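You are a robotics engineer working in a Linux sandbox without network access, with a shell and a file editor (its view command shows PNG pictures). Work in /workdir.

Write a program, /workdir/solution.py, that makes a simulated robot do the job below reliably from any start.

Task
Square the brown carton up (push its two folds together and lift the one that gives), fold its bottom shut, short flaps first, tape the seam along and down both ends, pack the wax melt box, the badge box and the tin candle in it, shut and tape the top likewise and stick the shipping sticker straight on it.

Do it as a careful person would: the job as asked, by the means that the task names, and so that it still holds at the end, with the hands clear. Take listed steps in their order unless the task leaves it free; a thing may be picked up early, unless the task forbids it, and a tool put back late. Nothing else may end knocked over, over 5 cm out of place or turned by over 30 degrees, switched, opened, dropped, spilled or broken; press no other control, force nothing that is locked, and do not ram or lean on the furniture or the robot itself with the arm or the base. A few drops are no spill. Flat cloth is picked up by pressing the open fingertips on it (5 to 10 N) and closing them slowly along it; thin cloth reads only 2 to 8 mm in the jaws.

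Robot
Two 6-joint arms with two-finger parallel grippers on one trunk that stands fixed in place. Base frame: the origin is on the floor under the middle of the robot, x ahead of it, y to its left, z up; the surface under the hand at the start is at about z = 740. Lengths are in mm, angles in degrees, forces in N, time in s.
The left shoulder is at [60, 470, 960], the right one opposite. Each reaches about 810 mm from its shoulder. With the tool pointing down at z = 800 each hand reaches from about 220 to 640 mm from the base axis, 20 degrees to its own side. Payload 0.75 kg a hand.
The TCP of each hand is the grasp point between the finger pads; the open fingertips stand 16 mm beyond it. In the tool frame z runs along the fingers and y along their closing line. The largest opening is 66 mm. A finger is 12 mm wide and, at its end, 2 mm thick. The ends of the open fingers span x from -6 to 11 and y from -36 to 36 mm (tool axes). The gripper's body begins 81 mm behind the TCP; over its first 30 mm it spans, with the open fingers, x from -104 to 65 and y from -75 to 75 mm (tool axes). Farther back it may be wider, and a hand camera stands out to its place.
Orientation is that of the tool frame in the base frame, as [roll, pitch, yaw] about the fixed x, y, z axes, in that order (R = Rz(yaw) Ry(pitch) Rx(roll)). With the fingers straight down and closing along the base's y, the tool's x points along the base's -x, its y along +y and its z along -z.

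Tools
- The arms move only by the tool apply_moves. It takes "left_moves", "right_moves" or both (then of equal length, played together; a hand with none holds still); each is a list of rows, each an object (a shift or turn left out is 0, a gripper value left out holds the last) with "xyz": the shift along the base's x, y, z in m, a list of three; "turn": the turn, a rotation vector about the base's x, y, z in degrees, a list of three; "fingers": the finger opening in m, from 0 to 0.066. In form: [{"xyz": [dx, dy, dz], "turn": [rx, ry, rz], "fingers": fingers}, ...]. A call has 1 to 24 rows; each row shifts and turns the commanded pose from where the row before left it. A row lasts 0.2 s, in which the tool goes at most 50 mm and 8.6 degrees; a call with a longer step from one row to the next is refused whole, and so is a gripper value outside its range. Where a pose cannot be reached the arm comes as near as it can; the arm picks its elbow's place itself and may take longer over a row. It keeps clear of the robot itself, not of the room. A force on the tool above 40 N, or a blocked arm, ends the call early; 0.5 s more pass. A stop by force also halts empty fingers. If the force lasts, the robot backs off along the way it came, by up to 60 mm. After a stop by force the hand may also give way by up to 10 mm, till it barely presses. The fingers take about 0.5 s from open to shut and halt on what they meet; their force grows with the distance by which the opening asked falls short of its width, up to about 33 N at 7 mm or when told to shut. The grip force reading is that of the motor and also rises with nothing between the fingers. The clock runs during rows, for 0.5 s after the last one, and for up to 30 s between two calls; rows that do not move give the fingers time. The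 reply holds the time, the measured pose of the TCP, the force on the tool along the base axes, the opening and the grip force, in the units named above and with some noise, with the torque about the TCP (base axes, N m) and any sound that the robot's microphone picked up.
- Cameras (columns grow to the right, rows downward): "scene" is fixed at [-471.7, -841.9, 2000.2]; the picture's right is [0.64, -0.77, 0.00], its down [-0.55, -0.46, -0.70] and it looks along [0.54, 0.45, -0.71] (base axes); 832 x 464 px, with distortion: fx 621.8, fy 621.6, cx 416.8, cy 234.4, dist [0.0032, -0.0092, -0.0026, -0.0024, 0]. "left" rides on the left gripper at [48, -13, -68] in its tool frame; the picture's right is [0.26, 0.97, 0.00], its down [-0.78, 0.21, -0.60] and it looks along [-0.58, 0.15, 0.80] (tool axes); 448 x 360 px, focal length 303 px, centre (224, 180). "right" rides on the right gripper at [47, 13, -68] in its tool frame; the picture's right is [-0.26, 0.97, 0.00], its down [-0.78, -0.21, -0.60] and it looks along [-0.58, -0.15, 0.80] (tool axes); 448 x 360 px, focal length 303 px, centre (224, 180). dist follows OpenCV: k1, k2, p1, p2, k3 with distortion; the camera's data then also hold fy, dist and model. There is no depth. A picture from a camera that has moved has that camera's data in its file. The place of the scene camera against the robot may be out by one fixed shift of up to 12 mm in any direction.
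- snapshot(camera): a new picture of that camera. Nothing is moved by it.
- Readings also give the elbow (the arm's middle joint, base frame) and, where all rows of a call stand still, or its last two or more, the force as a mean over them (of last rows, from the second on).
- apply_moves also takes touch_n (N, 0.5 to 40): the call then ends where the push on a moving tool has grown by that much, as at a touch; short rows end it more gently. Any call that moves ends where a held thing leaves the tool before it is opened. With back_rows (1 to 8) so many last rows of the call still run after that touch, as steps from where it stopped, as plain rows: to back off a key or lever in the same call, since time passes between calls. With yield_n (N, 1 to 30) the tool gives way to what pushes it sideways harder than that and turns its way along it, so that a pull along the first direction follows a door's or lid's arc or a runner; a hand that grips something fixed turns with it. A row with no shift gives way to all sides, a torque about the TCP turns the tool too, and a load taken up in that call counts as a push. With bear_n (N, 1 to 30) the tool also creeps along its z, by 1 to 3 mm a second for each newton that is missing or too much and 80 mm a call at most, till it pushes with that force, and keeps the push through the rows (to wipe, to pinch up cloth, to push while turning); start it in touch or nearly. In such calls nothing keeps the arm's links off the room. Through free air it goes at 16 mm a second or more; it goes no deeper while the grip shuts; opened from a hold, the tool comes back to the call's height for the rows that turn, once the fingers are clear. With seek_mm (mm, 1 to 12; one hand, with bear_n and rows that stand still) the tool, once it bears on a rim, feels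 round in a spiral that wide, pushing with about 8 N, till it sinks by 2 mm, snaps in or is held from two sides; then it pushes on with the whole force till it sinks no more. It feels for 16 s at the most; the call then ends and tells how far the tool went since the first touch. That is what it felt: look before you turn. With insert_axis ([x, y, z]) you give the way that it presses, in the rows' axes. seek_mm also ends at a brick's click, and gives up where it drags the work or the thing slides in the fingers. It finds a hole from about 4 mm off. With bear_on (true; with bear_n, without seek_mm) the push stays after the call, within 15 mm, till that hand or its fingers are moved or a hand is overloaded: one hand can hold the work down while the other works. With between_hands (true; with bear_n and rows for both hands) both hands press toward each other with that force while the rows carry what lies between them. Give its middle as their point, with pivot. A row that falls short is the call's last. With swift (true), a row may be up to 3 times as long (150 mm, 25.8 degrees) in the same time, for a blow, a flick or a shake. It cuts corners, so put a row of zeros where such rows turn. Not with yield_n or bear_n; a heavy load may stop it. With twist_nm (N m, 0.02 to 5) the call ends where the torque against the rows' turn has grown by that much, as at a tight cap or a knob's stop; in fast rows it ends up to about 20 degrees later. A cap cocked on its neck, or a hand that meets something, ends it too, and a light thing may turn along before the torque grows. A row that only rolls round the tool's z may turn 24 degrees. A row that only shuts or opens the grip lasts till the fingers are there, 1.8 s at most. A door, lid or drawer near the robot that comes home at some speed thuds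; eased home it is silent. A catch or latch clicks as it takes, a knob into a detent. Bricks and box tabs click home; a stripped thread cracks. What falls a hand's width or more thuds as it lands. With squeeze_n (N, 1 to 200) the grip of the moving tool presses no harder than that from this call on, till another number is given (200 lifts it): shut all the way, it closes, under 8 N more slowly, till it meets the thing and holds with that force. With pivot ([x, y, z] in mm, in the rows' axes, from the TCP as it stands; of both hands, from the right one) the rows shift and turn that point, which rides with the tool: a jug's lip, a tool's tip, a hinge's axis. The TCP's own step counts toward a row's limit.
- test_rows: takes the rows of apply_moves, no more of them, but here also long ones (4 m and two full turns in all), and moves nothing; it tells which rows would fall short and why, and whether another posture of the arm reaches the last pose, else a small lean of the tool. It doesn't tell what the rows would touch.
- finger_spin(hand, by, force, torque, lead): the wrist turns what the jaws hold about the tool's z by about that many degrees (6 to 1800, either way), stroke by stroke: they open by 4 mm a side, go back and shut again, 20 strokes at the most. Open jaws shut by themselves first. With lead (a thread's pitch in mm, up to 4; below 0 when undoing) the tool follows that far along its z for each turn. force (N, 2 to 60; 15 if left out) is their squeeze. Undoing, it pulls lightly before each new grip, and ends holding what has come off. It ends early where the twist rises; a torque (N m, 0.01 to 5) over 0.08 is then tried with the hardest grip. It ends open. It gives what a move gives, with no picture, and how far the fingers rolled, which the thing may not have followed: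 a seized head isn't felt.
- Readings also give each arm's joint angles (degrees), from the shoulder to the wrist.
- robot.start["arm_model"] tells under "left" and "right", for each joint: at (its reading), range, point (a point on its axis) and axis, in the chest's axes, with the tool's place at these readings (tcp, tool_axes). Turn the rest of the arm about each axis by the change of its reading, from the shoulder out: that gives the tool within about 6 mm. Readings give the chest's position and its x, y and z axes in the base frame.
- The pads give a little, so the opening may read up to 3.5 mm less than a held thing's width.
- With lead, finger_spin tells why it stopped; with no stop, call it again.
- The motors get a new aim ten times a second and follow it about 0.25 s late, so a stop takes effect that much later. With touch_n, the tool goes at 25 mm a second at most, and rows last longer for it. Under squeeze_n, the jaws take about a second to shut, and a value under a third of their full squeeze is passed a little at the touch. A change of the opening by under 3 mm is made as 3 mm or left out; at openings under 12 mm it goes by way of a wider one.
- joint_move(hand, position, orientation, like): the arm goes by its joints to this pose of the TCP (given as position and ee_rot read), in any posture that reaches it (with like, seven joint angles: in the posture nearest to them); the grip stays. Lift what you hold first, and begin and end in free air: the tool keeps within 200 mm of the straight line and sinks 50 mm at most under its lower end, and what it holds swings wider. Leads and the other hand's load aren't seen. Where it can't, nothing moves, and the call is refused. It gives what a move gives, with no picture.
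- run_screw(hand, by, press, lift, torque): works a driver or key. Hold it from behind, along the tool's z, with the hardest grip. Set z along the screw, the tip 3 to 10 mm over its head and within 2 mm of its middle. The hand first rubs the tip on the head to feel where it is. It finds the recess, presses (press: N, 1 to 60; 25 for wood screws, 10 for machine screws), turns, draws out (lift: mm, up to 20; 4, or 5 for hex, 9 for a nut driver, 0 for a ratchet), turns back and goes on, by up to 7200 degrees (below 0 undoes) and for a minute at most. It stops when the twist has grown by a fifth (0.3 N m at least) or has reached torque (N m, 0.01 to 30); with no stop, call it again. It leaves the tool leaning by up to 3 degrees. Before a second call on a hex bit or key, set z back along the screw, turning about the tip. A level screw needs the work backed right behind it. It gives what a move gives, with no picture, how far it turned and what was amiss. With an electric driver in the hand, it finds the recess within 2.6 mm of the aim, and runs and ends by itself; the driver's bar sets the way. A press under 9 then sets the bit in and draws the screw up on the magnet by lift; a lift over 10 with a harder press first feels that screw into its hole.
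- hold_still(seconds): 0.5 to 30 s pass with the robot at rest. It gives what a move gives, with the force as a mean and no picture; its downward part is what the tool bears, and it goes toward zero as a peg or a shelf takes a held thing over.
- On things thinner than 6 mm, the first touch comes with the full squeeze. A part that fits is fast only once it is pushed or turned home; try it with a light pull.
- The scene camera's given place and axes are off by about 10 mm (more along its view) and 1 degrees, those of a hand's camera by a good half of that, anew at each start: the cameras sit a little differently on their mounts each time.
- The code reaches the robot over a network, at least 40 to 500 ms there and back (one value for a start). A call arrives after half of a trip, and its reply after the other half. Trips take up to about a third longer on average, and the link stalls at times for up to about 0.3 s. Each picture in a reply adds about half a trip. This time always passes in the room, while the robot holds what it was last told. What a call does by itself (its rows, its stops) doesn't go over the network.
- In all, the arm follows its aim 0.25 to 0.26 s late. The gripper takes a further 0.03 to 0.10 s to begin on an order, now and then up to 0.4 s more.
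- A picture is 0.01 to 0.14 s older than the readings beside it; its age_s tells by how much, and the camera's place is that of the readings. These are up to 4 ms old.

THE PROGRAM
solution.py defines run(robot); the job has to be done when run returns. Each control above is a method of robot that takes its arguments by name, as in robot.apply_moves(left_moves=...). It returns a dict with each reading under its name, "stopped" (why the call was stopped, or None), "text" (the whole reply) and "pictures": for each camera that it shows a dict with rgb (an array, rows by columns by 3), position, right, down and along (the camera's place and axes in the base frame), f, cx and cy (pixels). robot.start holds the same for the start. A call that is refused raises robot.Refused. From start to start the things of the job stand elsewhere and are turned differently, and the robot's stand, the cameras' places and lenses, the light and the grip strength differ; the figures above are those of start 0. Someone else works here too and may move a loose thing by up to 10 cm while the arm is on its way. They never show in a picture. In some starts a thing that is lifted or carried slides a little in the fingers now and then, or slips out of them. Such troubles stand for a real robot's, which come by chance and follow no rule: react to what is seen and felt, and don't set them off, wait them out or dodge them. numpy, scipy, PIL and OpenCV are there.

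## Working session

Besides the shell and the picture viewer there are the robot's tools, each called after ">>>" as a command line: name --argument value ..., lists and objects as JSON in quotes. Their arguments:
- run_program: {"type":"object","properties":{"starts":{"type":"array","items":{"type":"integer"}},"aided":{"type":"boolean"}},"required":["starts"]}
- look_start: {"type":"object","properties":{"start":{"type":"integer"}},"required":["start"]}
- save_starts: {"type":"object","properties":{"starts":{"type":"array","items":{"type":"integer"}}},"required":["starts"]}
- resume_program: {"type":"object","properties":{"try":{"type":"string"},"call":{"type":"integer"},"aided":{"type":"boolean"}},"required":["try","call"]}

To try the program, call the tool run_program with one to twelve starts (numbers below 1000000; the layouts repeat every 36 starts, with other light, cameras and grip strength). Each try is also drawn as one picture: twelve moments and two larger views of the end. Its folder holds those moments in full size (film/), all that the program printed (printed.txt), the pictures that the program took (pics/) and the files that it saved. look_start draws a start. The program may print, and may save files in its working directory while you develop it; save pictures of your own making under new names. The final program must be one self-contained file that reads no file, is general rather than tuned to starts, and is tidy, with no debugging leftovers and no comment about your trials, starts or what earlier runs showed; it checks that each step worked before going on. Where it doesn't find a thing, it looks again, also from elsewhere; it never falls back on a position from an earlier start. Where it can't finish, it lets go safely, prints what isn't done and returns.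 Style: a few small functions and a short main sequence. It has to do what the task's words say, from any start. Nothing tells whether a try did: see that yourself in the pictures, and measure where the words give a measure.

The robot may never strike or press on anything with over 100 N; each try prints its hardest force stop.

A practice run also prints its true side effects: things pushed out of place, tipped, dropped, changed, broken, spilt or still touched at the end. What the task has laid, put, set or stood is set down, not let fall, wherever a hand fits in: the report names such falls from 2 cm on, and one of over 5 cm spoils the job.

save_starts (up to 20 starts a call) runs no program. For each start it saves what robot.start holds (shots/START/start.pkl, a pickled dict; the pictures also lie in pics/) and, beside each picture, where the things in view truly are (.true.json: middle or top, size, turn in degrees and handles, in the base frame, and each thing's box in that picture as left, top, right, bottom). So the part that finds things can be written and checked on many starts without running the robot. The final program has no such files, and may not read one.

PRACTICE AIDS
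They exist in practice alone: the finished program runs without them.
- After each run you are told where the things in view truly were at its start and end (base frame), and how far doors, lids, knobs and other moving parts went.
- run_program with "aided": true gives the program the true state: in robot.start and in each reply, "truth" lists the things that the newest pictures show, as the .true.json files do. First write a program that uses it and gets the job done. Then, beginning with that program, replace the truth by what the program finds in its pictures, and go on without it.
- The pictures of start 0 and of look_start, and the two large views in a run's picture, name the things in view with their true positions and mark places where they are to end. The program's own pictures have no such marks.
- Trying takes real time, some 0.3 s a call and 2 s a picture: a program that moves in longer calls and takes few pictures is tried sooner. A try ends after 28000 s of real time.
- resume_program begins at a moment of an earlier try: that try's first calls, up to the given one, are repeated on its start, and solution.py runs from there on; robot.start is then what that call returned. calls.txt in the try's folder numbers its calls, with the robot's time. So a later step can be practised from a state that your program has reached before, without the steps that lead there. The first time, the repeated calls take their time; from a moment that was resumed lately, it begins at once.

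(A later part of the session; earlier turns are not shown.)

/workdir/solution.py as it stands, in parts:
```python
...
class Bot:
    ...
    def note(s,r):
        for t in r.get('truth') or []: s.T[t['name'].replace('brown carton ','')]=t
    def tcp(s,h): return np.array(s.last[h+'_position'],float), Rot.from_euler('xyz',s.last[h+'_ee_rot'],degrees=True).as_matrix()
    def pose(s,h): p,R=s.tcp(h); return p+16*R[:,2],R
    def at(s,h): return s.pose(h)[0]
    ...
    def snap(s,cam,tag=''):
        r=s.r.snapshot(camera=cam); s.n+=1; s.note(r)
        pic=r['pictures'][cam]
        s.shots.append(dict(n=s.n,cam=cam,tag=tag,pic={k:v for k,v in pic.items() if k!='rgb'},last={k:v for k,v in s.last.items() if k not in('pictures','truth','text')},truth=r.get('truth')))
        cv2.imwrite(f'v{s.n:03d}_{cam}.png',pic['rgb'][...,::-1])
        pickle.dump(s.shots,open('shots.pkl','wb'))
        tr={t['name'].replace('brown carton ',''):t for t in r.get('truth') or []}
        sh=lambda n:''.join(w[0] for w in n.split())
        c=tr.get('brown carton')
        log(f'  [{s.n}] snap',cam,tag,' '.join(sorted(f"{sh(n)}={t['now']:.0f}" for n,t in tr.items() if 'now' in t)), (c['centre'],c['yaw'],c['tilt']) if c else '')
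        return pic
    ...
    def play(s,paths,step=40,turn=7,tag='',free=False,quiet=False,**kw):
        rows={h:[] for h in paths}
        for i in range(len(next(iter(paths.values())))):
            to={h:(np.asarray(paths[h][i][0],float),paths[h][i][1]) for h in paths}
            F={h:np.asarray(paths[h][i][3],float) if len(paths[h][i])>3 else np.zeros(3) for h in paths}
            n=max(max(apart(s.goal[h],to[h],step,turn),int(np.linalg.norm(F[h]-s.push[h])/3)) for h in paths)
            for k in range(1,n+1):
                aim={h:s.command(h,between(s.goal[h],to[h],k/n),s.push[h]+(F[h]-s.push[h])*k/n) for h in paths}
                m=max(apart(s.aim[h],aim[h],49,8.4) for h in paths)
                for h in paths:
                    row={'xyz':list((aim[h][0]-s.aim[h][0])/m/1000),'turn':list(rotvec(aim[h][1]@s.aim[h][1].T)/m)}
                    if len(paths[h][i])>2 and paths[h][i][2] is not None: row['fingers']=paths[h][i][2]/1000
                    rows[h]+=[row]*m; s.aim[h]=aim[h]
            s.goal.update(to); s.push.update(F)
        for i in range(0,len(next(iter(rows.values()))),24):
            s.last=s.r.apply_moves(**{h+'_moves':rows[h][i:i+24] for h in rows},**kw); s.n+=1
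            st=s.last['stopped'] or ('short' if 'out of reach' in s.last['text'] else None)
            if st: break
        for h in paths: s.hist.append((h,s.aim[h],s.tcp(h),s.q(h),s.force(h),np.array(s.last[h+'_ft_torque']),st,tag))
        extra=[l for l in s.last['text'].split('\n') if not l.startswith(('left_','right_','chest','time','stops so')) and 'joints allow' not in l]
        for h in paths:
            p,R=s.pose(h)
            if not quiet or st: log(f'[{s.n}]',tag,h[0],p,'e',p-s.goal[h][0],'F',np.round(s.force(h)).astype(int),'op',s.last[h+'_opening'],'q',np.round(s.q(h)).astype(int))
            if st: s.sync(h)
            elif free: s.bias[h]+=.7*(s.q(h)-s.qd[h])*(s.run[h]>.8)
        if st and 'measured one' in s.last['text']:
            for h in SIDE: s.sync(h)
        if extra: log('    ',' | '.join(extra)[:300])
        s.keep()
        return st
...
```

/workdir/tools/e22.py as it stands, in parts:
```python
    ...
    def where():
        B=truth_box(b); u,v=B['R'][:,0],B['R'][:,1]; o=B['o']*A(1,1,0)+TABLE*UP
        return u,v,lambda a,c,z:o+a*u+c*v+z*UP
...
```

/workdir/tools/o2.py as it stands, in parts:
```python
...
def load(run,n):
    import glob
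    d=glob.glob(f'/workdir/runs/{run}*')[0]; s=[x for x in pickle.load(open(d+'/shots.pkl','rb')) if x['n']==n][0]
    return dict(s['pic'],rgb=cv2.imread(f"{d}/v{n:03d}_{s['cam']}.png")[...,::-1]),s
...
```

View /workdir/view/a.png

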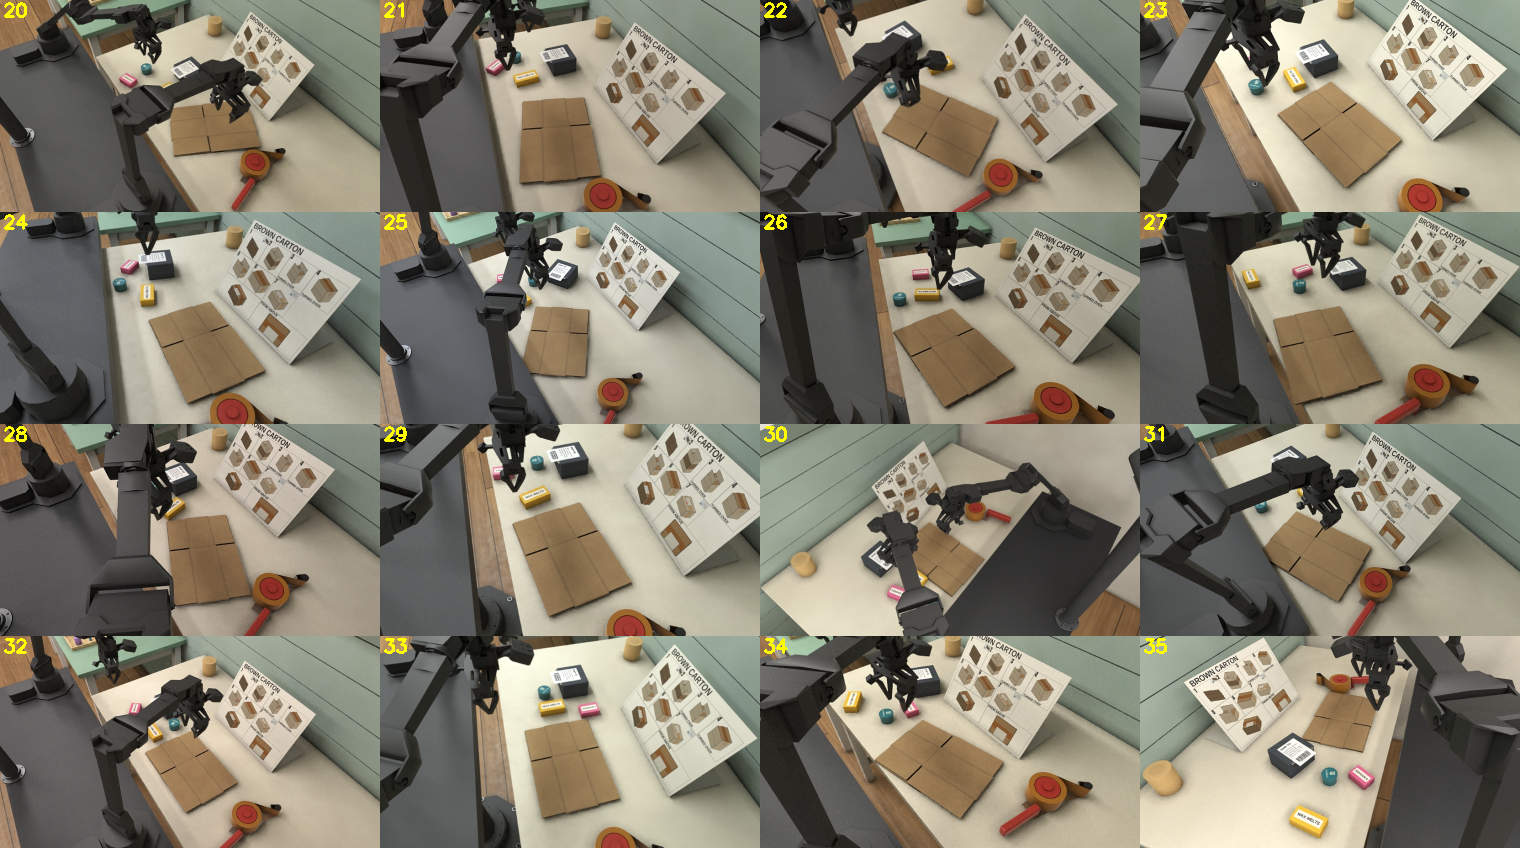

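```bash
mkdir -p /workdir/src && cd /workdir/src && cat > p1_geometry.py <<'E'
"""Erects, packs, tapes and labels the brown carton with two arms.

Lengths are in mm, angles in degrees and forces in N, all in the base frame.
"""
import itertools
from typing import NamedTuple

import cv2
import numpy as np
from scipy.ndimage import map_coordinates
from scipy.optimize import least_squares
from scipy.sparse import coo_matrix
from scipy.sparse.csgraph import connected_components
from scipy.spatial.transform import Rotation


class Trouble(Exception):
    """A step could not be done."""


# ---------------------------------------------------------------- geometry

def vec(*values):
    return np.array(values, float)


X, Y, UP = np.eye(3)
ZERO = np.zeros(3)
TABLE = 740.0
norm = np.linalg.norm


def unit(v):
    return np.asarray(v, float) / norm(v)


def sind(angle):
    return np.sin(np.radians(angle))


def cosd(angle):
    return np.cos(np.radians(angle))


def wrap(angle, period=360):
    return (angle + period / 2) % period - period / 2


def heading(angle):
    return vec(cosd(angle), sind(angle), 0)


def bearing(v):
    return np.degrees(np.arctan2(v[1], v[0]))


def rotation(vector):
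    return cv2.Rodrigues(np.radians(vector))[0]


def rotvec(R):
    return Rotation.from_matrix(R).as_rotvec(degrees=True)


def frame(z, x):
    """The axes with this z whose x is nearest to the given one."""
    z = unit(z)
    x = unit(x - z * (x @ z))
    return np.c_[x, np.cross(z, x), z]


def leaning(towards, angle):
    """The direction of downward fingers whose wrist leans towards one side."""
    return -towards * sind(angle) - UP * cosd(angle)


class Pose(NamedTuple):
    """A place and axes; for a hand, those of the point between its fingertips."""
    p: np.ndarray
    R: np.ndarray
    fingers: float = None
    push: np.ndarray = ZERO

    def moved(self, shift):
        return self._replace(p=self.p + shift)

    def opened(self, fingers):
        return self._replace(fingers=fingers)

    def pushing(self, push):
        return self._replace(push=push)

    def carry(self, local):
        return Pose(self.p + self.R @ local.p, self.R @ local.R)

    def inverse(self):
        return Pose(-self.R.T @ self.p, self.R.T)

    def towards(self, other, part):
        R = rotation(part * rotvec(other.R @ self.R.T)) @ self.R
        return Pose(self.p + part * (other.p - self.p), R, other.fingers,
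                    self.push + part * (other.push - self.push))

    def steps_to(self, other, shift, turn):
        need = max(norm(other.p - self.p) / shift, norm(rotvec(other.R @ self.R.T)) / turn,
                   norm(other.push - self.push) / 3)
        return max(1, int(np.ceil(need - 1e-6)))

E
cat > p2_arms.py <<'E'

# ---------------------------------------------------------------- arms

LIMITS = vec([-175, 175], [-104, 70], [2, 178], [-175, 175], [-105, 126], [-175, 175])
STIFFNESS = vec(72, 380, 300, 30, 115, 30)  # of the joints, N m per radian
UPPER_ARM, FOREARM, HAND, TIP = vec(60, 0, 300), 300, 216, 16
OPEN = 66


class Arm:
    """One arm's kinematics, with its calibration and its joints' sag, play and give."""

    def __init__(self, name, side, home):
        self.name, self.side, self.home = name, side, home
        self.shoulder = vec(60, 470 * side, 960)
        self.offsets, self.shift = np.zeros(6), ZERO
        self.mount = None
        self.drop_load()

    def drop_load(self):
        self.tool, self.weight, self.centre = ZERO, 0, ZERO

    def forward(self, q):
        R = rotation(-self.side * q[0] * UP) @ rotation(q[1] * Y)
        p = self.shoulder + R @ UPPER_ARM
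        R = R @ rotation(q[2] * Y)
        p = p + FOREARM * R[:, 2]
        R = R @ rotation(-self.side * q[3] * UP) @ rotation(q[4] * Y) @ rotation(-self.side * q[5] * UP)
        return Pose(p + HAND * R[:, 2], R)

    def inverse(self, pose):
        """The joint angles of both wrist postures, or none beyond reach."""
        wrist = pose.p - HAND * pose.R[:, 2] - self.shoulder
        upper, kink = norm(UPPER_ARM), np.arctan2(UPPER_ARM[0], UPPER_ARM[2])
        cosine = (wrist @ wrist - upper ** 2 - FOREARM ** 2) / (2 * upper * FOREARM)
        if abs(cosine) > 1:
            return []
        bend = np.arccos(cosine)
        lift = (np.arctan2(norm(wrist[:2]), wrist[2])
                - np.arctan2(FOREARM * np.sin(bend), upper + FOREARM * cosine))
        swing, lift, bend = bearing(wrist), np.degrees(lift - kink), np.degrees(bend + kink)
        M = (rotation(swing * UP) @ rotation((lift + bend) * Y)).T @ pose.R
        first, last = bearing(M[:, 2]), bearing(M[2] * [-1, 1, 1])
        tilt = np.degrees(np.arccos(np.clip(M[2, 2], -1, 1)))
        signs = vec(-self.side, 1, 1, -self.side, 1, -self.side)
        return [wrap(signs * vec(swing, lift, bend, first + flip, sign * tilt, last + flip))
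                for flip, sign in ((0, 1), (180, -1))]

    def true(self, q):
        return self.forward(q + self.offsets).moved(self.shift)

    def postures(self, pose):
        return [q - self.offsets for q in self.inverse(pose.moved(-self.shift))]

    def nearest(self, options, q):
        if not options:
            raise Trouble(f"a place is out of the {self.name} arm's reach")
        return min((q + wrap(option - q) for option in options), key=lambda option: abs(option - q).sum())

    def ease(self, path, q):
        """How far the joints stay from their ends and from a straight wrist or elbow along a path."""
        worst = np.inf
        for a, b in zip(path[:1] + path, path):
            count = a.steps_to(b, 50, 12)
            for k in range(1, count + 1):
                options = self.postures(a.towards(b, k / count))
                if not options:
                    return -999
                q = self.nearest(options, q)
                worst = min(worst, (q - LIMITS[:, 0]).min(), (LIMITS[:, 1] - q).min(), abs(q[4]) - 8, q[2] - 25)
        return worst

    def best_posture(self, path):
        """The ease of the path and the joint angles to begin it with."""
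        options = [(self.ease(path, q), q) for q in self.postures(path[0])]
        return max(options, key=lambda option: option[0], default=(-999, None))

    def sag_and_play(self, q):
        pose = self.forward(q)
        reach = norm((pose.p - 116 * pose.R[:, 2] - self.shoulder)[:2]) / 1000
        return vec(0, 2.4 * reach, .4, 0, 0, 0), vec(.12, .33 + 1.05 * reach, .3, .2, .25, .12)

    def give(self, q, pose):
        """How far the joints give under the pose's push and the load's weight."""
        force = pose.push + self.weight * UP
        if not force.any():
            return 0
        torque = np.cross(pose.R @ self.tool, pose.push) + np.cross(pose.R @ self.centre, self.weight * UP)
        here = self.forward(q)
        nudged = [self.forward(q + .01 * joint) for joint in np.eye(6)]
        work = vec(*[force @ (n.p - here.p) + torque @ np.radians(rotvec(n.R @ here.R.T)) for n in nudged])
        return np.degrees(work / 1000 / np.radians(.01) / STIFFNESS)

    def read(self, reply):
        R = Rotation.from_euler("xyz", reply[self.name + "_ee_rot"], degrees=True).as_matrix()
        tips = Pose(reply[self.name + "_position"] + TIP * R[:, 2], R)
        rough = np.delete(reply[self.name + "_joint angles"], 2)
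        self.q = self.nearest(self.inverse(tips), rough) if rough[2] > 25 and abs(rough[4]) > 8 else rough
        self.pose = self.true(self.q)
        self.force = vec(*reply[self.name + "_contact_force"])
        self.torque = vec(*reply[self.name + "_ft_torque"])
        self.opening = reply[self.name + "_opening"]

    def settle(self, sent=None):
        """Takes the present pose as the goal, after a stop or a move by the joints."""
        self.goal, self.wanted, self.turned_at = self.pose, self.q, self.q
        self.way, self.travel, self.bias = np.zeros((3, 6))
        self.sent = sent or self.forward(self.q)

    def command(self, pose):
        """What must be sent for the hand to come to rest at the pose, with its push."""
        q = self.wanted = self.nearest(self.postures(pose), self.wanted)
        change = q - self.turned_at
        moves = abs(change) > .1
        self.travel = np.where(moves, self.travel * (np.sign(change) == self.way) + abs(change), self.travel)
        self.way = np.where(moves, np.sign(change), self.way)
        self.turned_at = np.where(moves, q, self.turned_at)
        sag, play = self.sag_and_play(q)
        return self.forward(q - sag - self.bias + play * self.way + self.give(q, pose))

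    def rows_to(self, target, count, fingers):
        tcp = [pose.p - TIP * pose.R[:, 2] for pose in (self.sent, target)]
        row = {"xyz": list((tcp[1] - tcp[0]) / count / 1000), "turn": list(rotvec(target.R @ self.sent.R.T) / count)}
        if fingers is not None:
            row["fingers"] = fingers / 1000
        self.sent = target
        return [row] * count

    def learn(self):
        """Corrects for what is left of the error after a move through free air."""
        error = self.q - self.wanted
        if abs(error).max() < 1.5:
            self.bias = np.clip(self.bias + .7 * error * (self.travel > .8), -.8, .8)

    @property
    def lag(self):
        return self.goal.p - self.pose.p


class Rig:
    """The robot: moves its arms along paths of poses and takes pictures."""

    def __init__(self, robot):
        self.robot, self.heard = robot, ""
        self.left = Arm("left", 1, vec(330, 230, 1020))
        self.right = Arm("right", -1, vec(330, -440, 1020))
        self.arms = (self.left, self.right)
        self.scene_error = np.zeros(6)
        self.take(robot.start)
        for arm in self.arms:
            arm.settle()
            picture = robot.start["pictures"][arm.name]
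            arm.given_mount = arm.mount = arm.forward(arm.q).inverse().carry(camera_pose(picture))

    def take(self, reply):
        for arm in self.arms:
            arm.read(reply)
        self.heard += " ".join(line for line in reply["text"].split("\n") if line.startswith("heard"))

    def move(self, paths, step=40, turn=7, free=False, **options):
        """Plays equally long paths for one or both arms; gives the reason if they end early."""
        rows = {arm: [] for arm in paths}
        for poses in zip(*paths.values()):
            count = max(arm.goal.steps_to(pose, step, turn) for arm, pose in zip(paths, poses))
            for k in range(1, count + 1):
                targets = [arm.command(arm.goal.towards(pose, k / count)) for arm, pose in zip(paths, poses)]
                split = max(arm.sent.steps_to(target, 46, 8.3) for arm, target in zip(paths, targets))
                for arm, pose, target in zip(paths, poses, targets):
                    rows[arm] += arm.rows_to(target, split, pose.fingers)
            for arm, pose in zip(paths, poses):
                arm.goal = pose.opened(None)
        for first in range(0, max(map(len, rows.values())), 24):
            batch = {arm.name + "_moves": rows[arm][first:first + 24] for arm in rows}
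            reply = self.robot.apply_moves(**batch, **options)
            self.take(reply)
            stop = reply["stopped"] or ("out of reach" if "out of reach" in reply["text"] else None)
            if stop:
                for arm in self.arms if "measured one" in reply["text"] else paths:
                    arm.settle()
                return stop
        if free:
            for arm in paths:
                arm.learn()
        return None

    def go(self, arm, *path, **options):
        return self.move({arm: path}, **options)

    def grip(self, arm, fingers, **options):
        return self.go(arm, *[arm.goal.opened(fingers)] * 5, **options)

    def wait(self, seconds):
        self.take(self.robot.hold_still(seconds=seconds))

    def jump(self, arm, q):
        """Goes by the joints, which is safe only high above the table."""
        sent = arm.forward(q - arm.sag_and_play(q)[0])
        angles = Rotation.from_matrix(sent.R).as_euler("xyz", degrees=True)
        self.take(self.robot.joint_move(hand=arm.name, position=list(sent.p - TIP * sent.R[:, 2]),
                                        orientation=list(angles), like=list(np.insert(q, 2, 0))))
        arm.settle(sent)

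    def view(self, arm=None):
        """A new picture from that arm's camera, or else from the scene camera."""
        name = arm.name if arm else "scene"
        return View(self, arm, self.robot.snapshot(camera=name)["pictures"][name])

E
cat > p3_vision.py <<'E'

# ---------------------------------------------------------------- cameras

def camera_pose(picture):
    return Pose(vec(*picture["position"]), frame(vec(*picture["along"]), vec(*picture["right"])))


def nudge(pose, error):
    return pose.carry(Pose(error[:3], rotation(error[3:])))


class View:
    """A picture with the calibrated place of its camera."""

    def __init__(self, rig, arm, picture):
        self.rig, self.arm, self.q = rig, arm, arm.q if arm else None
        self.rgb, self.given = picture["rgb"], camera_pose(picture)
        self.focal = vec(picture["f"], picture.get("fy", picture["f"]))
        self.middle = vec(picture["cx"], picture["cy"]) - .5
        self.distortion = vec(*picture.get("dist", [0] * 5))
        self.place()

    def place(self):
        arm = self.arm
        self.camera = arm.true(self.q).carry(arm.mount) if arm else nudge(self.given, self.rig.scene_error)

    def project(self, points):
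        local = (points - self.camera.p) @ self.camera.R
        x, y = np.moveaxis(local[..., :2] / np.maximum(local[..., 2:], 1), -1, 0)
        k1, k2, p1, p2, k3 = self.distortion
        r = np.minimum(x * x + y * y, 1.5)
        k = 1 + r * (k1 + r * (k2 + r * k3))
        bent = [x * k + 2 * p1 * x * y + p2 * (r + 2 * x * x), y * k + 2 * p2 * x * y + p1 * (r + 2 * y * y)]
        return self.middle + self.focal * np.stack(bent, -1)

    def local_rays(self, pixels):
        flat = cv2.undistortPoints(((pixels - self.middle) / self.focal).reshape(-1, 1, 2), np.eye(3), self.distortion)
        rays = np.c_[flat[:, 0], np.ones(len(flat))]
        return rays / norm(rays, axis=1)[:, None]


def features(view):
    grey = cv2.cvtColor(view.rgb, cv2.COLOR_RGB2GRAY)
    bright = cv2.blur(grey, (15, 15)) > .45 * np.percentile(grey, 85)
    finder = cv2.SIFT_create(1200, contrastThreshold=.02, enable_precise_upscale=True)
    keys, codes = finder.detectAndCompute(grey, np.uint8(bright))
    return np.array([key.pt for key in keys]).reshape(-1, 2), codes


def track_features(views):
    """Spots seen in three or more views: for each sighting its view, its spot and its ray."""
    found = [features(view) for view in views]
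    first = np.cumsum([0] + [len(pixels) for pixels, _ in found])
    links = []
    for (i, (a, codes_a)), (j, (b, codes_b)) in itertools.combinations(enumerate(found), 2):
        if min(len(a), len(b)) < 12:
            continue
        pairs = np.array([(m.queryIdx, m.trainIdx) for m, n in cv2.BFMatcher().knnMatch(codes_a, codes_b, 2)
                          if m.distance < .75 * n.distance and norm(a[m.queryIdx] - b[m.trainIdx]) > 3])
        if len(pairs) >= 12:
            agree = cv2.findHomography(a[pairs[:, 0]], b[pairs[:, 1]], cv2.RANSAC, 2)[1].ravel() > 0
            if agree.sum() >= 12:
                links += list(pairs[agree] + first[[i, j]])
    if not links:
        raise Trouble("no printed surface in view to calibrate the cameras on")
    graph = coo_matrix((np.ones(len(links)), np.array(links).T), shape=(first[-1], first[-1]))
    spot = connected_components(graph, directed=False)[1]
    seen_in = np.repeat(np.arange(len(views)), np.diff(first))
    rays = np.vstack([view.local_rays(pixels) for view, (pixels, _) in zip(views, found) if len(pixels)])
    keep = np.bincount(spot)[spot] >= 3
    return seen_in[keep], np.unique(spot[keep], return_inverse=True)[1], rays[keep]


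def triangulate(origins, rays, spot, weights):
    across = (np.eye(3) - rays[:, :, None] * rays[:, None]) * weights[:, None, None]
    left, right = np.zeros((spot.max() + 1, 3, 3)), np.zeros((spot.max() + 1, 3, 1))
    np.add.at(left, spot, across)
    np.add.at(right, spot, across @ origins[:, :, None])
    return np.linalg.solve(left + 1e-9 * np.eye(3), right)[..., 0]


ARM_DOUBT = vec(1, .4, .4, 3, 2, 2, 8, 8, 8, 4, 4, 4, .5, .5, .5)  # joints, shoulder, camera mount
SCENE_DOUBT = vec(12, 12, 20, 1, 1, 1)


def calibrate(rig, views):
    """Finds the joint offsets and camera mounts that make all views agree; gives the spots seen."""
    seen_in, spot, local = track_features(views)
    doubt = np.r_[ARM_DOUBT, ARM_DOUBT, SCENE_DOUBT]
    weights = np.ones(len(spot))

    def misses(errors):
        for arm, error in zip(rig.arms, errors[:30].reshape(2, 15)):
            arm.offsets, arm.shift, arm.mount = error[:6], error[6:9], nudge(arm.given_mount, error[9:])
        rig.scene_error = errors[30:]
        for view in views:
            view.place()
        origins = np.array([view.camera.p for view in views])[seen_in]
        axes = np.array([view.camera.R for view in views])[seen_in]
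        spots = triangulate(origins, np.einsum("nij,nj->ni", axes, local), spot, weights)
        sight = np.einsum("nji,nj->ni", axes, spots[spot] - origins)
        return 300 * (sight / norm(sight, axis=1)[:, None] - local)[:, :2], spots

    def cost(errors):
        pixels = misses(errors)[0] * np.sqrt(weights)[:, None]
        at_work = [arm.true(q).p - arm.forward(q).p for arm in rig.arms for q in [vec(45, 25, 90, 0, 65, 45)]]
        return np.r_[pixels.ravel(), errors / doubt, np.ravel(at_work) / 2]

    errors = np.zeros(len(doubt))
    for tolerance in (6, 3, 1.5, 1, .7, .7, None):
        errors = least_squares(cost, errors, x_scale=doubt, max_nfev=4).x
        pixels, spots = misses(errors)
        if tolerance:
            weights = 1 / (1 + (norm(pixels, axis=1) / tolerance) ** 2) ** 2
    return spots[np.bincount(spot, weights) > 2]

E
cat > p5_steps.py <<'E'

# ---------------------------------------------------------------- looking

def camera_postures(arm, eye, target, rolls=range(0, 360, 20)):
    """Joint angles that aim the camera from eye at target, for each roll that the arm can take."""
    level = frame(target - eye, np.cross(target - eye, UP))
    cameras = [Pose(eye, level @ rotation(roll * UP) @ rotation(-6 * X)) for roll in rolls]
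    poses = [camera.carry(arm.mount.inverse()) for camera in cameras]
    return [q for pose in poses for q in arm.postures(pose) if arm.ease([pose], q) > 8]


def look(rig, arm, eye, target, **rolls):
    options = camera_postures(arm, eye, target, **rolls)
    if not options:
        return []
    rig.jump(arm, min(options, key=lambda q: abs(q - arm.q).max()))
    return [rig.view(arm)]


def survey(rig):
    """Looks over the table and calibrates the arms and cameras on the leaflet's print."""
    views = []
    for arm in rig.arms:
        views += look(rig, arm, vec(300, 420 * arm.side - 100, 1150), vec(700, -150, 850), rolls=[0])
    views.append(rig.view())
    leaflet = np.median(calibrate(rig, views), axis=0)
    for arm in rig.arms:
        for back, aside, height, roll in ((380, 60, 1100, 0), (400, 130, 1200, 90), (330, 200, 1060, 180),
                                          (380, 100, 1030, 270), (300, 260, 1130, 45), (420, 220, 1090, -70)):
            eye = vec(max(leaflet[0] - back, 280), np.clip(leaflet[1], -200, 0) + aside * arm.side, height)
            views += look(rig, arm, eye, leaflet, rolls=[roll - 20, roll, roll + 20])
        for y in (30, 280) if arm is rig.left else (-220, -520):
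            views += look(rig, arm, vec(340, y, 1130), vec(420, y, TABLE))
    views.append(rig.view())
    calibrate(rig, views)
    return views

E
cd .. && cat > tools/dev.py <<'E'

# ================================================================ DEV
import pickle, base64, time, traceback, sys
np.set_printoptions(precision=1, suppress=True, linewidth=220)
_LOG=None; SHOTS=[]; TRUTH={}; CALLS=[0]
def log(*a):
    global _LOG
    if _LOG is None: _LOG=open('log.txt','w')
    print(*a,file=_LOG,flush=True)
class Spy:
    def __init__(s,r): s.r=r; s.start=r.start; s.Refused=r.Refused; s.last=r.start; s.note(r.start)
    def note(s,r):
        s.truth={t['name'].replace('brown carton ',''):t for t in r.get('truth') or []}; TRUTH.update(s.truth)
    def __getattr__(s,n):
        if n.startswith('__'): raise AttributeError(n)
        def f(**k):
            r=getattr(s.r,n)(**k); CALLS[0]+=1; s.note(r)
            if n!='snapshot': s.last=r
            s.extra=[l for l in r['text'].split('\n') if not l.startswith(('left_','right_','chest','time','stops so')) and 'joints allow' not in l]
            if n!='snapshot' and s.extra: log('      !',' | '.join(s.extra)[:260])
            return r
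        return f
def _caller():
    f=sys._getframe(2); names=[]
    while f and len(names)<2:
        if f.f_code.co_name not in('go','grip','move','_move','<lambda>','<listcomp>','run'): names.append(f.f_code.co_name)
        f=f.f_back
    return '<'.join(names)
_m=Rig.move
def _move(s,paths,*a,**k):
    st=_m(s,paths,*a,**k)
    for arm in paths: log(f'[{CALLS[0]}]',_caller(),arm.name[0],np.round(arm.pose.p).astype(int),'e',-arm.lag,'F',np.round(arm.force).astype(int),'Mz %.2f'%(arm.pose.R[:,2]@arm.torque),'op',arm.opening,'q',np.round(arm.q).astype(int),'STOP '+str(st)[:60] if st else '')
    return st
Rig.move=_move
_j=Rig.jump
def _jump(s,arm,q,*a,**k):
    _j(s,arm,q,*a,**k); log(f'[{CALLS[0]}] jump',arm.name[0],np.round(arm.pose.p).astype(int),'q',np.round(arm.q).astype(int))
Rig.jump=_jump
def _view(s,arm=None):
    name=arm.name if arm else 'scene'; pic=s.robot.snapshot(camera=name)['pictures'][name]; v=View(s,arm,pic); v.truth=dict(s.robot.truth); v.n=CALLS[0]
    cv2.imwrite(f'v{v.n:03d}_{name}.png',pic['rgb'][...,::-1])
    SHOTS.append(dict(n=v.n,cam=name,pic={k:x for k,x in pic.items() if k!='rgb'},q=v.q,truth=v.truth,by=_caller(),opening=arm.opening if arm else None,poses=[(a.pose.p,a.pose.R) for a in s.arms]))
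    pickle.dump(dict(shots=SHOTS,cal=[(a.offsets,a.shift,tuple(a.mount[:2]),tuple(a.given_mount[:2])) for a in s.arms],scene=s.scene_error),open('shots.pkl','wb'))
    return v
Rig.view=_view
E
cat > tools/x1.py <<'E'
def run(robot):
    rig=Rig(Spy(robot))
    t=time.time(); survey(rig); rig.view(); log('time',time.time()-t)
    for a in rig.arms: log(a.name,np.round(a.offsets,2).tolist(),a.shift)
    log(rig.scene_error)
E
cat > tools/bd <<'E'
#!/bin/sh
# bd xN : solution.py = parts + dev + experiment
cd /workdir; cat src/p*.py tools/dev.py tools/$1.py > solution.py
E
chmod +x tools/bd; tools/bd x1; python3 - <<'E'
import runpy,pickle,numpy as np
G=runpy.run_path('/workdir/solution.py'); globals().update(G)
class R: start=pickle.load(open('/workdir/shots/16/start.pkl','rb'))
rig=Rig(R)
for arm in rig.arms:
    print(arm.q,R.start[arm.name+'_joint angles'],arm.mount.p,arm.mount.R.round(2).tolist())
    for leaflet in (vec(700,-150,860),vec(620,-120,860),vec(680,-370,860),vec(780,0,860)):
      print(leaflet)
      for back, aside, height, roll in ((380, 60, 1100, 0), (400, 130, 1200, 90), (330, 200, 1060, 180),(380, 100, 1030, 270), (300, 260, 1130, 45), (420, 220, 1090, -70)):
        eye = vec(max(leaflet[0] - back, 280), np.clip(leaflet[1], -200, 0) + aside * arm.side, height)
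        o=camera_postures(arm,eye,leaflet,rolls=[roll-20,roll,roll+20]); print('  ',roll,len(o),[ (q.round().astype(int).tolist(),arm.forward(q).p.round().tolist(),(arm.forward(q).p-216*arm.forward(q).R[:,2]).round().tolist()) for q in o[:1]])
E
```

```text
[39.6  3.3 89.3  0.2 88.3 39.4] [39.6, 3.3, 0.0, 89.3, 0.2, 88.2, 39.4] [ 47.3 -13.1 -84.9] [[0.26, -0.78, -0.58], [0.97, 0.21, 0.15], [-0.0, -0.6, 0.8]]
[ 700. -150.  860.]
   0 4 [([77, 48, 55, -94, 68, -92], [403.0, -104.0, 1049.0], [189.0, -70.0, 1054.0])]
   90 4 [([63, 10, 84, -32, 24, 147], [372.0, -45.0, 1138.0], [244.0, 106.0, 1226.0])]
   180 3 [([51, 25, 68, -1, 52, 20], [444.0, 5.0, 1014.0], [363.0, 98.0, 1191.0])]
   270 0 []
   45 4 [([42, 9, 111, 153, 27, -12], [461.0, 56.0, 1075.0], [333.0, 228.0, 1097.0])]
   -70 6 [([78, 25, 80, -70, 79, -17], [359.0, 30.0, 1048.0], [160.0, 10.0, 1129.0])]
[ 620. -120.  860.]
   0 6 [([81, 46, 56, -86, 80, -78], [360.0, -74.0, 1045.0], [145.0, -75.0, 1066.0])]
   90 4 [([63, 3, 92, -20, 24, 137], [346.0, -17.0, 1133.0], [233.0, 138.0, 1232.0])]
   180 5 [([57, 10, 90, -6, 45, 28], [364.0, 35.0, 1014.0], [283.0, 128.0, 1191.0])]
   270 4 [([79, 57, 35, -68, 95, -25], [365.0, -44.0, 988.0], [174.0, -102.0, 1068.0])]
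   45 3 [([48, -4, 128, -12, -28, 155], [381.0, 86.0, 1075.0], [253.0, 258.0, 1097.0])]
   -70 6 [([77, 17, 91, -69, 72, -19], [352.0, 54.0, 1042.0], [157.0, 50.0, 1134.0])]
[ 680. -370.  860.]
   0 4 [([77, 49, 53, -105, 47, -85], [374.0, -185.0, 1054.0], [189.0, -74.0, 1046.0])]
   90 5 [([63, 18, 73, 14, 19, 95], [344.0, -120.0, 1145.0], [266.0, 68.0, 1218.0])]
   180 3 [([55, 31, 60, 8, 51, 3], [410.0, -67.0, 1022.0], [349.0, 57.0, 1188.0])]
   270 0 []
   45 3 [([45, 16, 103, 140, 38, -3], [429.0, -12.0, 1086.0], [347.0, 187.0, 1082.0])]
   -70 6 [([80, 27, 78, -75, 65, -19], [346.0, -43.0, 1053.0], [146.0, -2.0, 1124.0])]
[780.   0. 860.]
   0 6 [([64, 30, 85, -98, 66, -61], [483.0, 47.0, 1049.0], [267.0, 43.0, 1060.0])]
   90 6 [([39, -3, 100, 30, 20, 79], [452.0, 105.0, 1138.0], [324.0, 256.0, 1226.0])]
   180 4 [([30, 17, 80, 14, 50, -7], [524.0, 155.0, 1014.0], [443.0, 248.0, 1191.0])]
   270 4 [([61, 36, 67, -62, 75, -4], [487.0, 78.0, 991.0], [311.0, 18.0, 1100.0])]
   45 5 [([15, 9, 111, 116, 44, 16], [541.0, 206.0, 1075.0], [413.0, 378.0, 1097.0])]
   -70 5 [([60, 5, 110, -78, 60, -12], [439.0, 180.0, 1048.0], [240.0, 160.0, 1129.0])]
[52.1 17.1 80.3 -0.  83.5 51.9] [52.1, 17.2, 0.0, 80.1, 0.0, 83.6, 51.9] [ 47.4  12.3 -84. ] [[-0.26, -0.78, -0.58], [0.97, -0.21, -0.15], [0.0, -0.6, 0.8]]
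[ 700. -150.  860.]
   0 6 [([56, -6, 140, -130, 52, -66], [402.0, -197.0, 1049.0], [198.0, -267.0, 1060.0])]
   90 6 [([65, -14, 111, -67, 77, -49], [372.0, -257.0, 1139.0], [180.0, -211.0, 1227.0])]
   180 4 [([27, -10, 114, -12, 42, -27], [443.0, -305.0, 1015.0], [324.0, -334.0, 1192.0])]
   270 6 [([25, -12, 136, 94, 20, -36], [406.0, -227.0, 992.0], [282.0, -366.0, 1100.0])]
   45 4 [([3, -18, 142, 134, 36, 43], [461.0, -358.0, 1076.0], [272.0, -460.0, 1098.0])]
   -70 5 [([-10, -24, 140, 77, 64, -20], [357.0, -329.0, 1048.0], [260.0, -504.0, 1129.0])]
[ 620. -120.  860.]
   0 6 [([67, -7, 138, -117, 55, -73], [359.0, -166.0, 1045.0], [157.0, -240.0, 1066.0])]
   90 6 [([71, -11, 107, -63, 80, -52], [347.0, -225.0, 1133.0], [159.0, -186.0, 1233.0])]
   180 4 [([42, -20, 123, -22, 47, -8], [363.0, -275.0, 1015.0], [244.0, -304.0, 1192.0])]
   270 3 [([35, -14, 145, 143, 23, -62], [364.0, -195.0, 988.0], [234.0, -347.0, 1068.0])]
   45 6 [([17, -36, 154, 152, 25, 30], [381.0, -328.0, 1076.0], [192.0, -430.0, 1098.0])]
   -70 4 [([-1, -22, 137, 74, 61, -15], [351.0, -293.0, 1042.0], [275.0, -474.0, 1134.0])]
[ 680. -370.  860.]
   0 6 [([63, -8, 142, -103, 74, -77], [380.0, -283.0, 1050.0], [166.0, -260.0, 1058.0])]
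   90 4 [([61, -13, 110, -64, 95, -42], [354.0, -338.0, 1137.0], [199.0, -219.0, 1229.0])]
   180 3 [([22, -13, 117, -23, 52, -3], [433.0, -392.0, 1009.0], [324.0, -365.0, 1194.0])]
   270 4 [([29, -25, 154, -163, 20, -106], [388.0, -316.0, 991.0], [200.0, -393.0, 1066.0])]
   45 4 [([15, -27, 141, -108, 21, -45], [451.0, -439.0, 1067.0], [245.0, -420.0, 1129.0])]
   -70 3 [([-23, -32, 144, 73, 59, -10], [364.0, -409.0, 1042.0], [217.0, -538.0, 1134.0])]
[780.   0. 860.]
   0 6 [([58, 20, 102, -120, 47, -79], [482.0, -47.0, 1049.0], [278.0, -117.0, 1060.0])]
   90 5 [([64, 19, 70, -65, 79, -58], [452.0, -107.0, 1139.0], [260.0, -61.0, 1227.0])]
   180 4 [([40, 18, 79, -18, 53, -14], [523.0, -155.0, 1015.0], [404.0, -184.0, 1192.0])]
   270 3 [([40, 14, 111, 154, 16, -70], [486.0, -77.0, 992.0], [349.0, -226.0, 1065.0])]
   45 4 [([34, 3, 115, -138, 22, -16], [541.0, -208.0, 1075.0], [341.0, -278.0, 1116.0])]
   -70 6 [([23, -5, 121, 89, 35, -17], [437.0, -179.0, 1048.0], [340.0, -354.0, 1129.0])]
```

>>> run_program --starts '[16,3,31]' --aided true

```text
start 16: the program ran to its end; ended at 55 s after 39 calls; force stops 0; side effects: none; picture: runs/077_start16/film.png
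truly, at the start (base frame, mm): wax melt box middle [335.0, 282.0, 756.0], turned -83.0 degrees; brown carton inside top [238.0, -100.0, 818.0], turned -71.0 degrees; badge box middle [244.0, 172.0, 754.0], turned -5.0 degrees; tin candle middle [469.0, 73.0, 758.0], turned -172.0 degrees; shipping sticker middle [463.0, 225.0, 815.0], turned -97.0 degrees; brown carton back wall middle [328.0, -228.0, 751.0], turned to 178.0 degrees (shut 90.0, open 0.0); brown carton left wall middle [270.0, -57.0, 748.0], turned to 2.0 degrees (shut 90.0, open 0.0); brown carton front top flap middle [364.0, -57.0, 742.0], turned to 0.0 degrees (shut 90.0, open 0.0); brown carton left top flap middle [351.0, -30.0, 748.0], turned to 0.0 degrees (shut 90.0, open 0.0); brown carton back top flap middle [412.0, -199.0, 751.0], turned to 0.0 degrees (shut 90.0, open 0.0); brown carton front bottom flap middle [196.0, -114.0, 742.0], turned to 0.0 degrees (shut 90.0, open 0.0); brown carton left bottom flap middle [190.0, -84.0, 748.0], turned to 0.0 degrees (shut 90.0, open 0.0); brown carton back bottom flap middle [244.0, -256.0, 751.0], turned to 0.0 degrees (shut 90.0, open 0.0); label feeder middle [489.0, 222.0, 777.0], turned -97.0 degrees; red tape gun middle [430.0, -467.0, 769.0], turned -7.0 degrees; leaflet middle [731.0, -63.0, 873.0], turned -92.0 degrees
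truly, at the end (base frame, mm): wax melt box middle [335.0, 282.0, 756.0], turned -83.0 degrees; brown carton inside top [238.0, -100.0, 818.0], turned -71.0 degrees; badge box middle [244.0, 172.0, 754.0], turned -5.0 degrees; tin candle middle [469.0, 73.0, 758.0], turned -172.0 degrees; shipping sticker middle [463.0, 225.0, 815.0], turned -97.0 degrees; label feeder middle [489.0, 222.0, 777.0], turned -97.0 degrees; red tape gun middle [430.0, -467.0, 769.0], turned -7.0 degrees; brown carton right wall middle [338.0, -257.0, 744.0], turned to 2.0 degrees (shut 90.0, open 0.0); brown carton back bottom flap middle [244.0, -256.0, 751.0], turned to 0.0 degrees (shut 90.0, open 0.0); brown carton back wall middle [328.0, -228.0, 751.0], turned to 178.0 degrees (shut 90.0, open 0.0); brown carton left top flap middle [351.0, -30.0, 748.0], turned to 0.0 degrees (shut 90.0, open 0.0); brown carton right top flap middle [418.0, -229.0, 744.0], turned to -0.0 degrees (shut 90.0, open 0.0); brown carton back top flap middle [412.0, -199.0, 751.0], turned to 0.0 degrees (shut 90.0, open 0.0); brown carton front top flap middle [364.0, -57.0, 742.0], turned to 0.0 degrees (shut 90.0, open 0.0); brown carton left wall middle [270.0, -57.0, 748.0], turned to 2.0 degrees (shut 90.0, open 0.0)
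truly, parts that move: brown carton back wall turns from 90 (shut) to 0 (open) degrees: 178 at the start, 178 to 178 on the way, 178 at the end; brown carton left wall turns from 90 (shut) to 0 (open) degrees: 2 at the start, 2 to 2 on the way, 2 at the end; brown carton front top flap turns from 90 (shut) to 0 (open) degrees: 0 at the start, 0 to 0 on the way, 0 at the end; brown carton left top flap turns from 90 (shut) to 0 (open) degrees: 0 at the start, 0 to 0 on the way, 0 at the end; brown carton back top flap turns from 90 (shut) to 0 (open) degrees: 0 at the start, 0 to 0 on the way, 0 at the end; brown carton front bottom flap turns from 90 (shut) to 0 (open) degrees: 0 at the start, 0 to 0 on the way, 0 at the end; brown carton left bottom flap turns from 90 (shut) to 0 (open) degrees: 0 at the start, 0 to 0 on the way, 0 at the end; brown carton back bottom flap turns from 90 (shut) to 0 (open) degrees: 0 at the start, 0 to 0 on the way, 0 at the end

start 3: the program ran to its end; ended at 58 s after 39 calls; force stops 0; side effects: none; picture: runs/077_start3/film.png
truly, at the start (base frame, mm): brown carton middle [343.0, -178.0, 742.0], turned -91.0 degrees; wax melt box middle [413.0, -15.0, 756.0], turned -174.0 degrees; brown carton inside top [299.0, -178.0, 818.0], turned -91.0 degrees; badge box middle [245.0, 126.0, 754.0], turned 93.0 degrees; tin candle middle [282.0, -3.0, 758.0], turned -97.0 degrees; shipping sticker middle [327.0, 218.0, 815.0], turned -94.0 degrees; label feeder middle [353.0, 216.0, 777.0], turned -94.0 degrees; brown carton left wall middle [344.0, -148.0, 748.0], turned to 2.0 degrees (shut 90.0, open 0.0); brown carton left top flap middle [429.0, -149.0, 748.0], turned to 0.0 degrees (shut 90.0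, open 0.0); brown carton front top flap middle [432.0, -179.0, 742.0], turned to 0.0 degrees (shut 90.0, open 0.0); brown carton back wall middle [342.0, -328.0, 751.0], turned to 178.0 degrees (shut 90.0, open 0.0); brown carton left bottom flap middle [259.0, -147.0, 748.0], turned to 0.0 degrees (shut 90.0, open 0.0); brown carton front bottom flap middle [254.0, -177.0, 742.0], turned to 0.0 degrees (shut 90.0, open 0.0); brown carton back top flap middle [431.0, -329.0, 751.0], turned to 0.0 degrees (shut 90.0, open 0.0); brown carton back bottom flap middle [253.0, -327.0, 751.0], turned to 0.0 degrees (shut 90.0, open 0.0); leaflet middle [637.0, -120.0, 873.0], turned -100.0 degrees
truly, at the end (base frame, mm): wax melt box middle [413.0, -15.0, 756.0], turned -174.0 degrees; brown carton inside top [299.0, -178.0, 818.0], turned -91.0 degrees; badge box middle [245.0, 126.0, 754.0], turned 93.0 degrees; tin candle middle [282.0, -3.0, 758.0], turned -97.0 degrees; shipping sticker middle [327.0, 218.0, 815.0], turned -94.0 degrees; label feeder middle [353.0, 216.0, 777.0], turned -94.0 degrees; red tape gun middle [467.0, -556.0, 769.0], turned -7.0 degrees; brown carton right wall middle [341.0, -358.0, 744.0], turned to 2.0 degrees (shut 90.0, open 0.0); brown carton right top flap middle [426.0, -359.0, 744.0], turned to -0.0 degrees (shut 90.0, open 0.0); brown carton back wall middle [342.0, -328.0, 751.0], turned to 178.0 degrees (shut 90.0, open 0.0); brown carton right bottom flap middle [256.0, -357.0, 744.0], turned to -0.0 degrees (shut 90.0, open 0.0); brown carton back top flap middle [431.0, -329.0, 751.0], turned to 0.0 degrees (shut 90.0, open 0.0); brown carton back bottom flap middle [253.0, -327.0, 751.0], turned to 0.0 degrees (shut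 90.0, open 0.0)
truly, parts that move: brown carton left wall turns from 90 (shut) to 0 (open) degrees: 2 at the start, 2 to 2 on the way, 2 at the end; brown carton left top flap turns from 90 (shut) to 0 (open) degrees: 0 at the start, 0 to 0 on the way, 0 at the end; brown carton front top flap turns from 90 (shut) to 0 (open) degrees: 0 at the start, 0 to 0 on the way, 0 at the end; brown carton back wall turns from 90 (shut) to 0 (open) degrees: 178 at the start, 178 to 178 on the way, 178 at the end; brown carton left bottom flap turns from 90 (shut) to 0 (open) degrees: 0 at the start, 0 to 0 on the way, 0 at the end; brown carton front bottom flap turns from 90 (shut) to 0 (open) degrees: 0 at the start, 0 to 0 on the way, 0 at the end; brown carton back top flap turns from 90 (shut) to 0 (open) degrees: 0 at the start, 0 to 0 on the way, 0 at the end; brown carton back bottom flap turns from 90 (shut) to 0 (open) degrees: 0 at the start, 0 to 0 on the way, 0 at the end

start 31: the program crashed; ended at 26 s after 16 calls; force stops 0; side effects: none; picture: runs/077_start31/film.png
truly, at the start (base frame, mm): wax melt box middle [493.0, -68.0, 756.0], turned -173.0 degrees; brown carton inside top [275.0, -299.0, 818.0], turned -65.0 degrees; tin candle middle [271.0, -36.0, 758.0], turned -128.0 degrees; shipping sticker middle [476.0, 118.0, 815.0], turned -81.0 degrees; brown carton back wall middle [378.0, -417.0, 751.0], turned to 178.0 degrees (shut 90.0, open 0.0); brown carton right wall middle [391.0, -444.0, 744.0], turned to 2.0 degrees (shut 90.0, open 0.0); brown carton back bottom flap middle [297.0, -453.0, 751.0], turned to 0.0 degrees (shut 90.0, open 0.0); brown carton back top flap middle [459.0, -380.0, 751.0], turned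 to 0.0 degrees (shut 90.0, open 0.0); brown carton right bottom flap middle [313.0, -479.0, 744.0], turned to -0.0 degrees (shut 90.0, open 0.0); brown carton left wall middle [303.0, -253.0, 748.0], turned to 2.0 degrees (shut 90.0, open 0.0); brown carton front bottom flap middle [235.0, -317.0, 742.0], turned to 0.0 degrees (shut 90.0, open 0.0); brown carton front top flap middle [397.0, -243.0, 742.0], turned to 0.0 degrees (shut 90.0, open 0.0); brown carton left bottom flap middle [226.0, -288.0, 748.0], turned to 0.0 degrees (shut 90.0, open 0.0); brown carton left top flap middle [381.0, -217.0, 748.0], turned to 0.0 degrees (shut 90.0, open 0.0); red tape gun middle [408.0, -609.0, 769.0], turned 19.0 degrees; leaflet middle [689.0, -371.0, 873.0], turned -90.0 degrees
truly, at the end (base frame, mm): wax melt box middle [493.0, -68.0, 756.0], turned -173.0 degrees; brown carton inside top [275.0, -299.0, 818.0], turned -65.0 degrees; badge box middle [343.0, 63.0, 754.0], turned -155.0 degrees; tin candle middle [271.0, -36.0, 758.0], turned -128.0 degrees; shipping sticker middle [476.0, 118.0, 815.0], turned -81.0 degrees; label feeder middle [501.0, 122.0, 777.0], turned -81.0 degrees; brown carton back bottom flap middle [297.0, -453.0, 751.0], turned to 0.0 degrees (shut 90.0, open 0.0); brown carton back wall middle [378.0, -417.0, 751.0], turned to 178.0 degrees (shut 90.0, open 0.0); brown carton right bottom flap middle [313.0, -479.0, 744.0], turned to -0.0 degrees (shut 90.0, open 0.0); red tape gun middle [408.0, -609.0, 769.0], turned 19.0 degrees; brown carton right wall middle [391.0, -444.0, 744.0], turned to 2.0 degrees (shut 90.0, open 0.0); brown carton back top flap middle [459.0, -380.0, 751.0], turned to 0.0 degrees (shut 90.0, open 0.0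); brown carton front bottom flap middle [235.0, -317.0, 742.0], turned to 0.0 degrees (shut 90.0, open 0.0); brown carton left bottom flap middle [226.0, -288.0, 748.0], turned to 0.0 degrees (shut 90.0, open 0.0); brown carton left wall middle [303.0, -253.0, 748.0], turned to 2.0 degrees (shut 90.0, open 0.0); brown carton front top flap middle [397.0, -243.0, 742.0], turned to 0.0 degrees (shut 90.0, open 0.0)
truly, parts that move: brown carton back wall turns from 90 (shut) to 0 (open) degrees: 178 at the start, 178 to 178 on the way, 178 at the end; brown carton right wall turns from 90 (shut) to 0 (open) degrees: 2 at the start, 2 to 2 on the way, 2 at the end; brown carton back bottom flap turns from 90 (shut) to 0 (open) degrees: 0 at the start, 0 to 0 on the way, 0 at the end; brown carton back top flap turns from 90 (shut) to 0 (open) degrees: 0 at the start, 0 to 0 on the way, 0 at the end; brown carton right bottom flap turns from 90 (shut) to 0 (open) degrees: -0 at the start, -0 to -0 on the way, -0 at the end; brown carton left wall turns from 90 (shut) to 0 (open) degrees: 2 at the start, 2 to 2 on the way, 2 at the end; brown carton front bottom flap turns from 90 (shut) to 0 (open) degrees: 0 at the start, 0 to 0 on the way, 0 at the end; brown carton front top flap turns from 90 (shut) to 0 (open) degrees: 0 at the start, 0 to 0 on the way, 0 at the end
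Traceback (most recent call last):
  File "solution.py", line 516, in run
    t=time.time(); survey(rig); rig.view(); log('time',time.time()-t)
                   ~~~~~~^^^^^
  File "solution.py", line 462, in survey
    views += look(rig, arm, eye, leaflet, rolls=[roll - 20, roll, roll + 20])
             ~~~~^^^^^^^^^^^^^^^^^^^^^^^^^^^^^^^^^^^^^^^^^^^^^^^^^^^^^^^^^^^^
  File "solution.py", line 447, in look
    rig.jump(arm, min(options, key=lambda q: abs(q - arm.q).max()))
    ~~~~~~~~^^^^^^^^^^^^^^^^^^^^^^^^^^^^^^^^^^^^^^^^^^^^^^^^^^^^^^^
  File "solution.py", line 505, in _jump
    _j(s,arm,q,*a,**k); log(f'[{CALLS[0]}] jump',arm.name[0],np.round(arm.pose.p).astype(int),'q',np.round(arm.q).astype(int))
    ~~^^^^^^^^^^^^^^^^
  File "solution.py", line 307, in jump
    self.take(self.robot.joint_move(hand=arm.name, position=list(sent.p - TIP * sent.R[:, 2]),
              ~~~~~~~~~~~~~~~~~~~~~^^^^^^^^^^^^^^^^^^^^^^^^^^^^^^^^^^^^^^^^^^^^^^^^^^^^^^^^^^^
  File "solution.py", line 485, in f
    r=getattr(s.r,n)(**k); CALLS[0]+=1; s.note(r)
Refused: it found no way there; nothing moved
```

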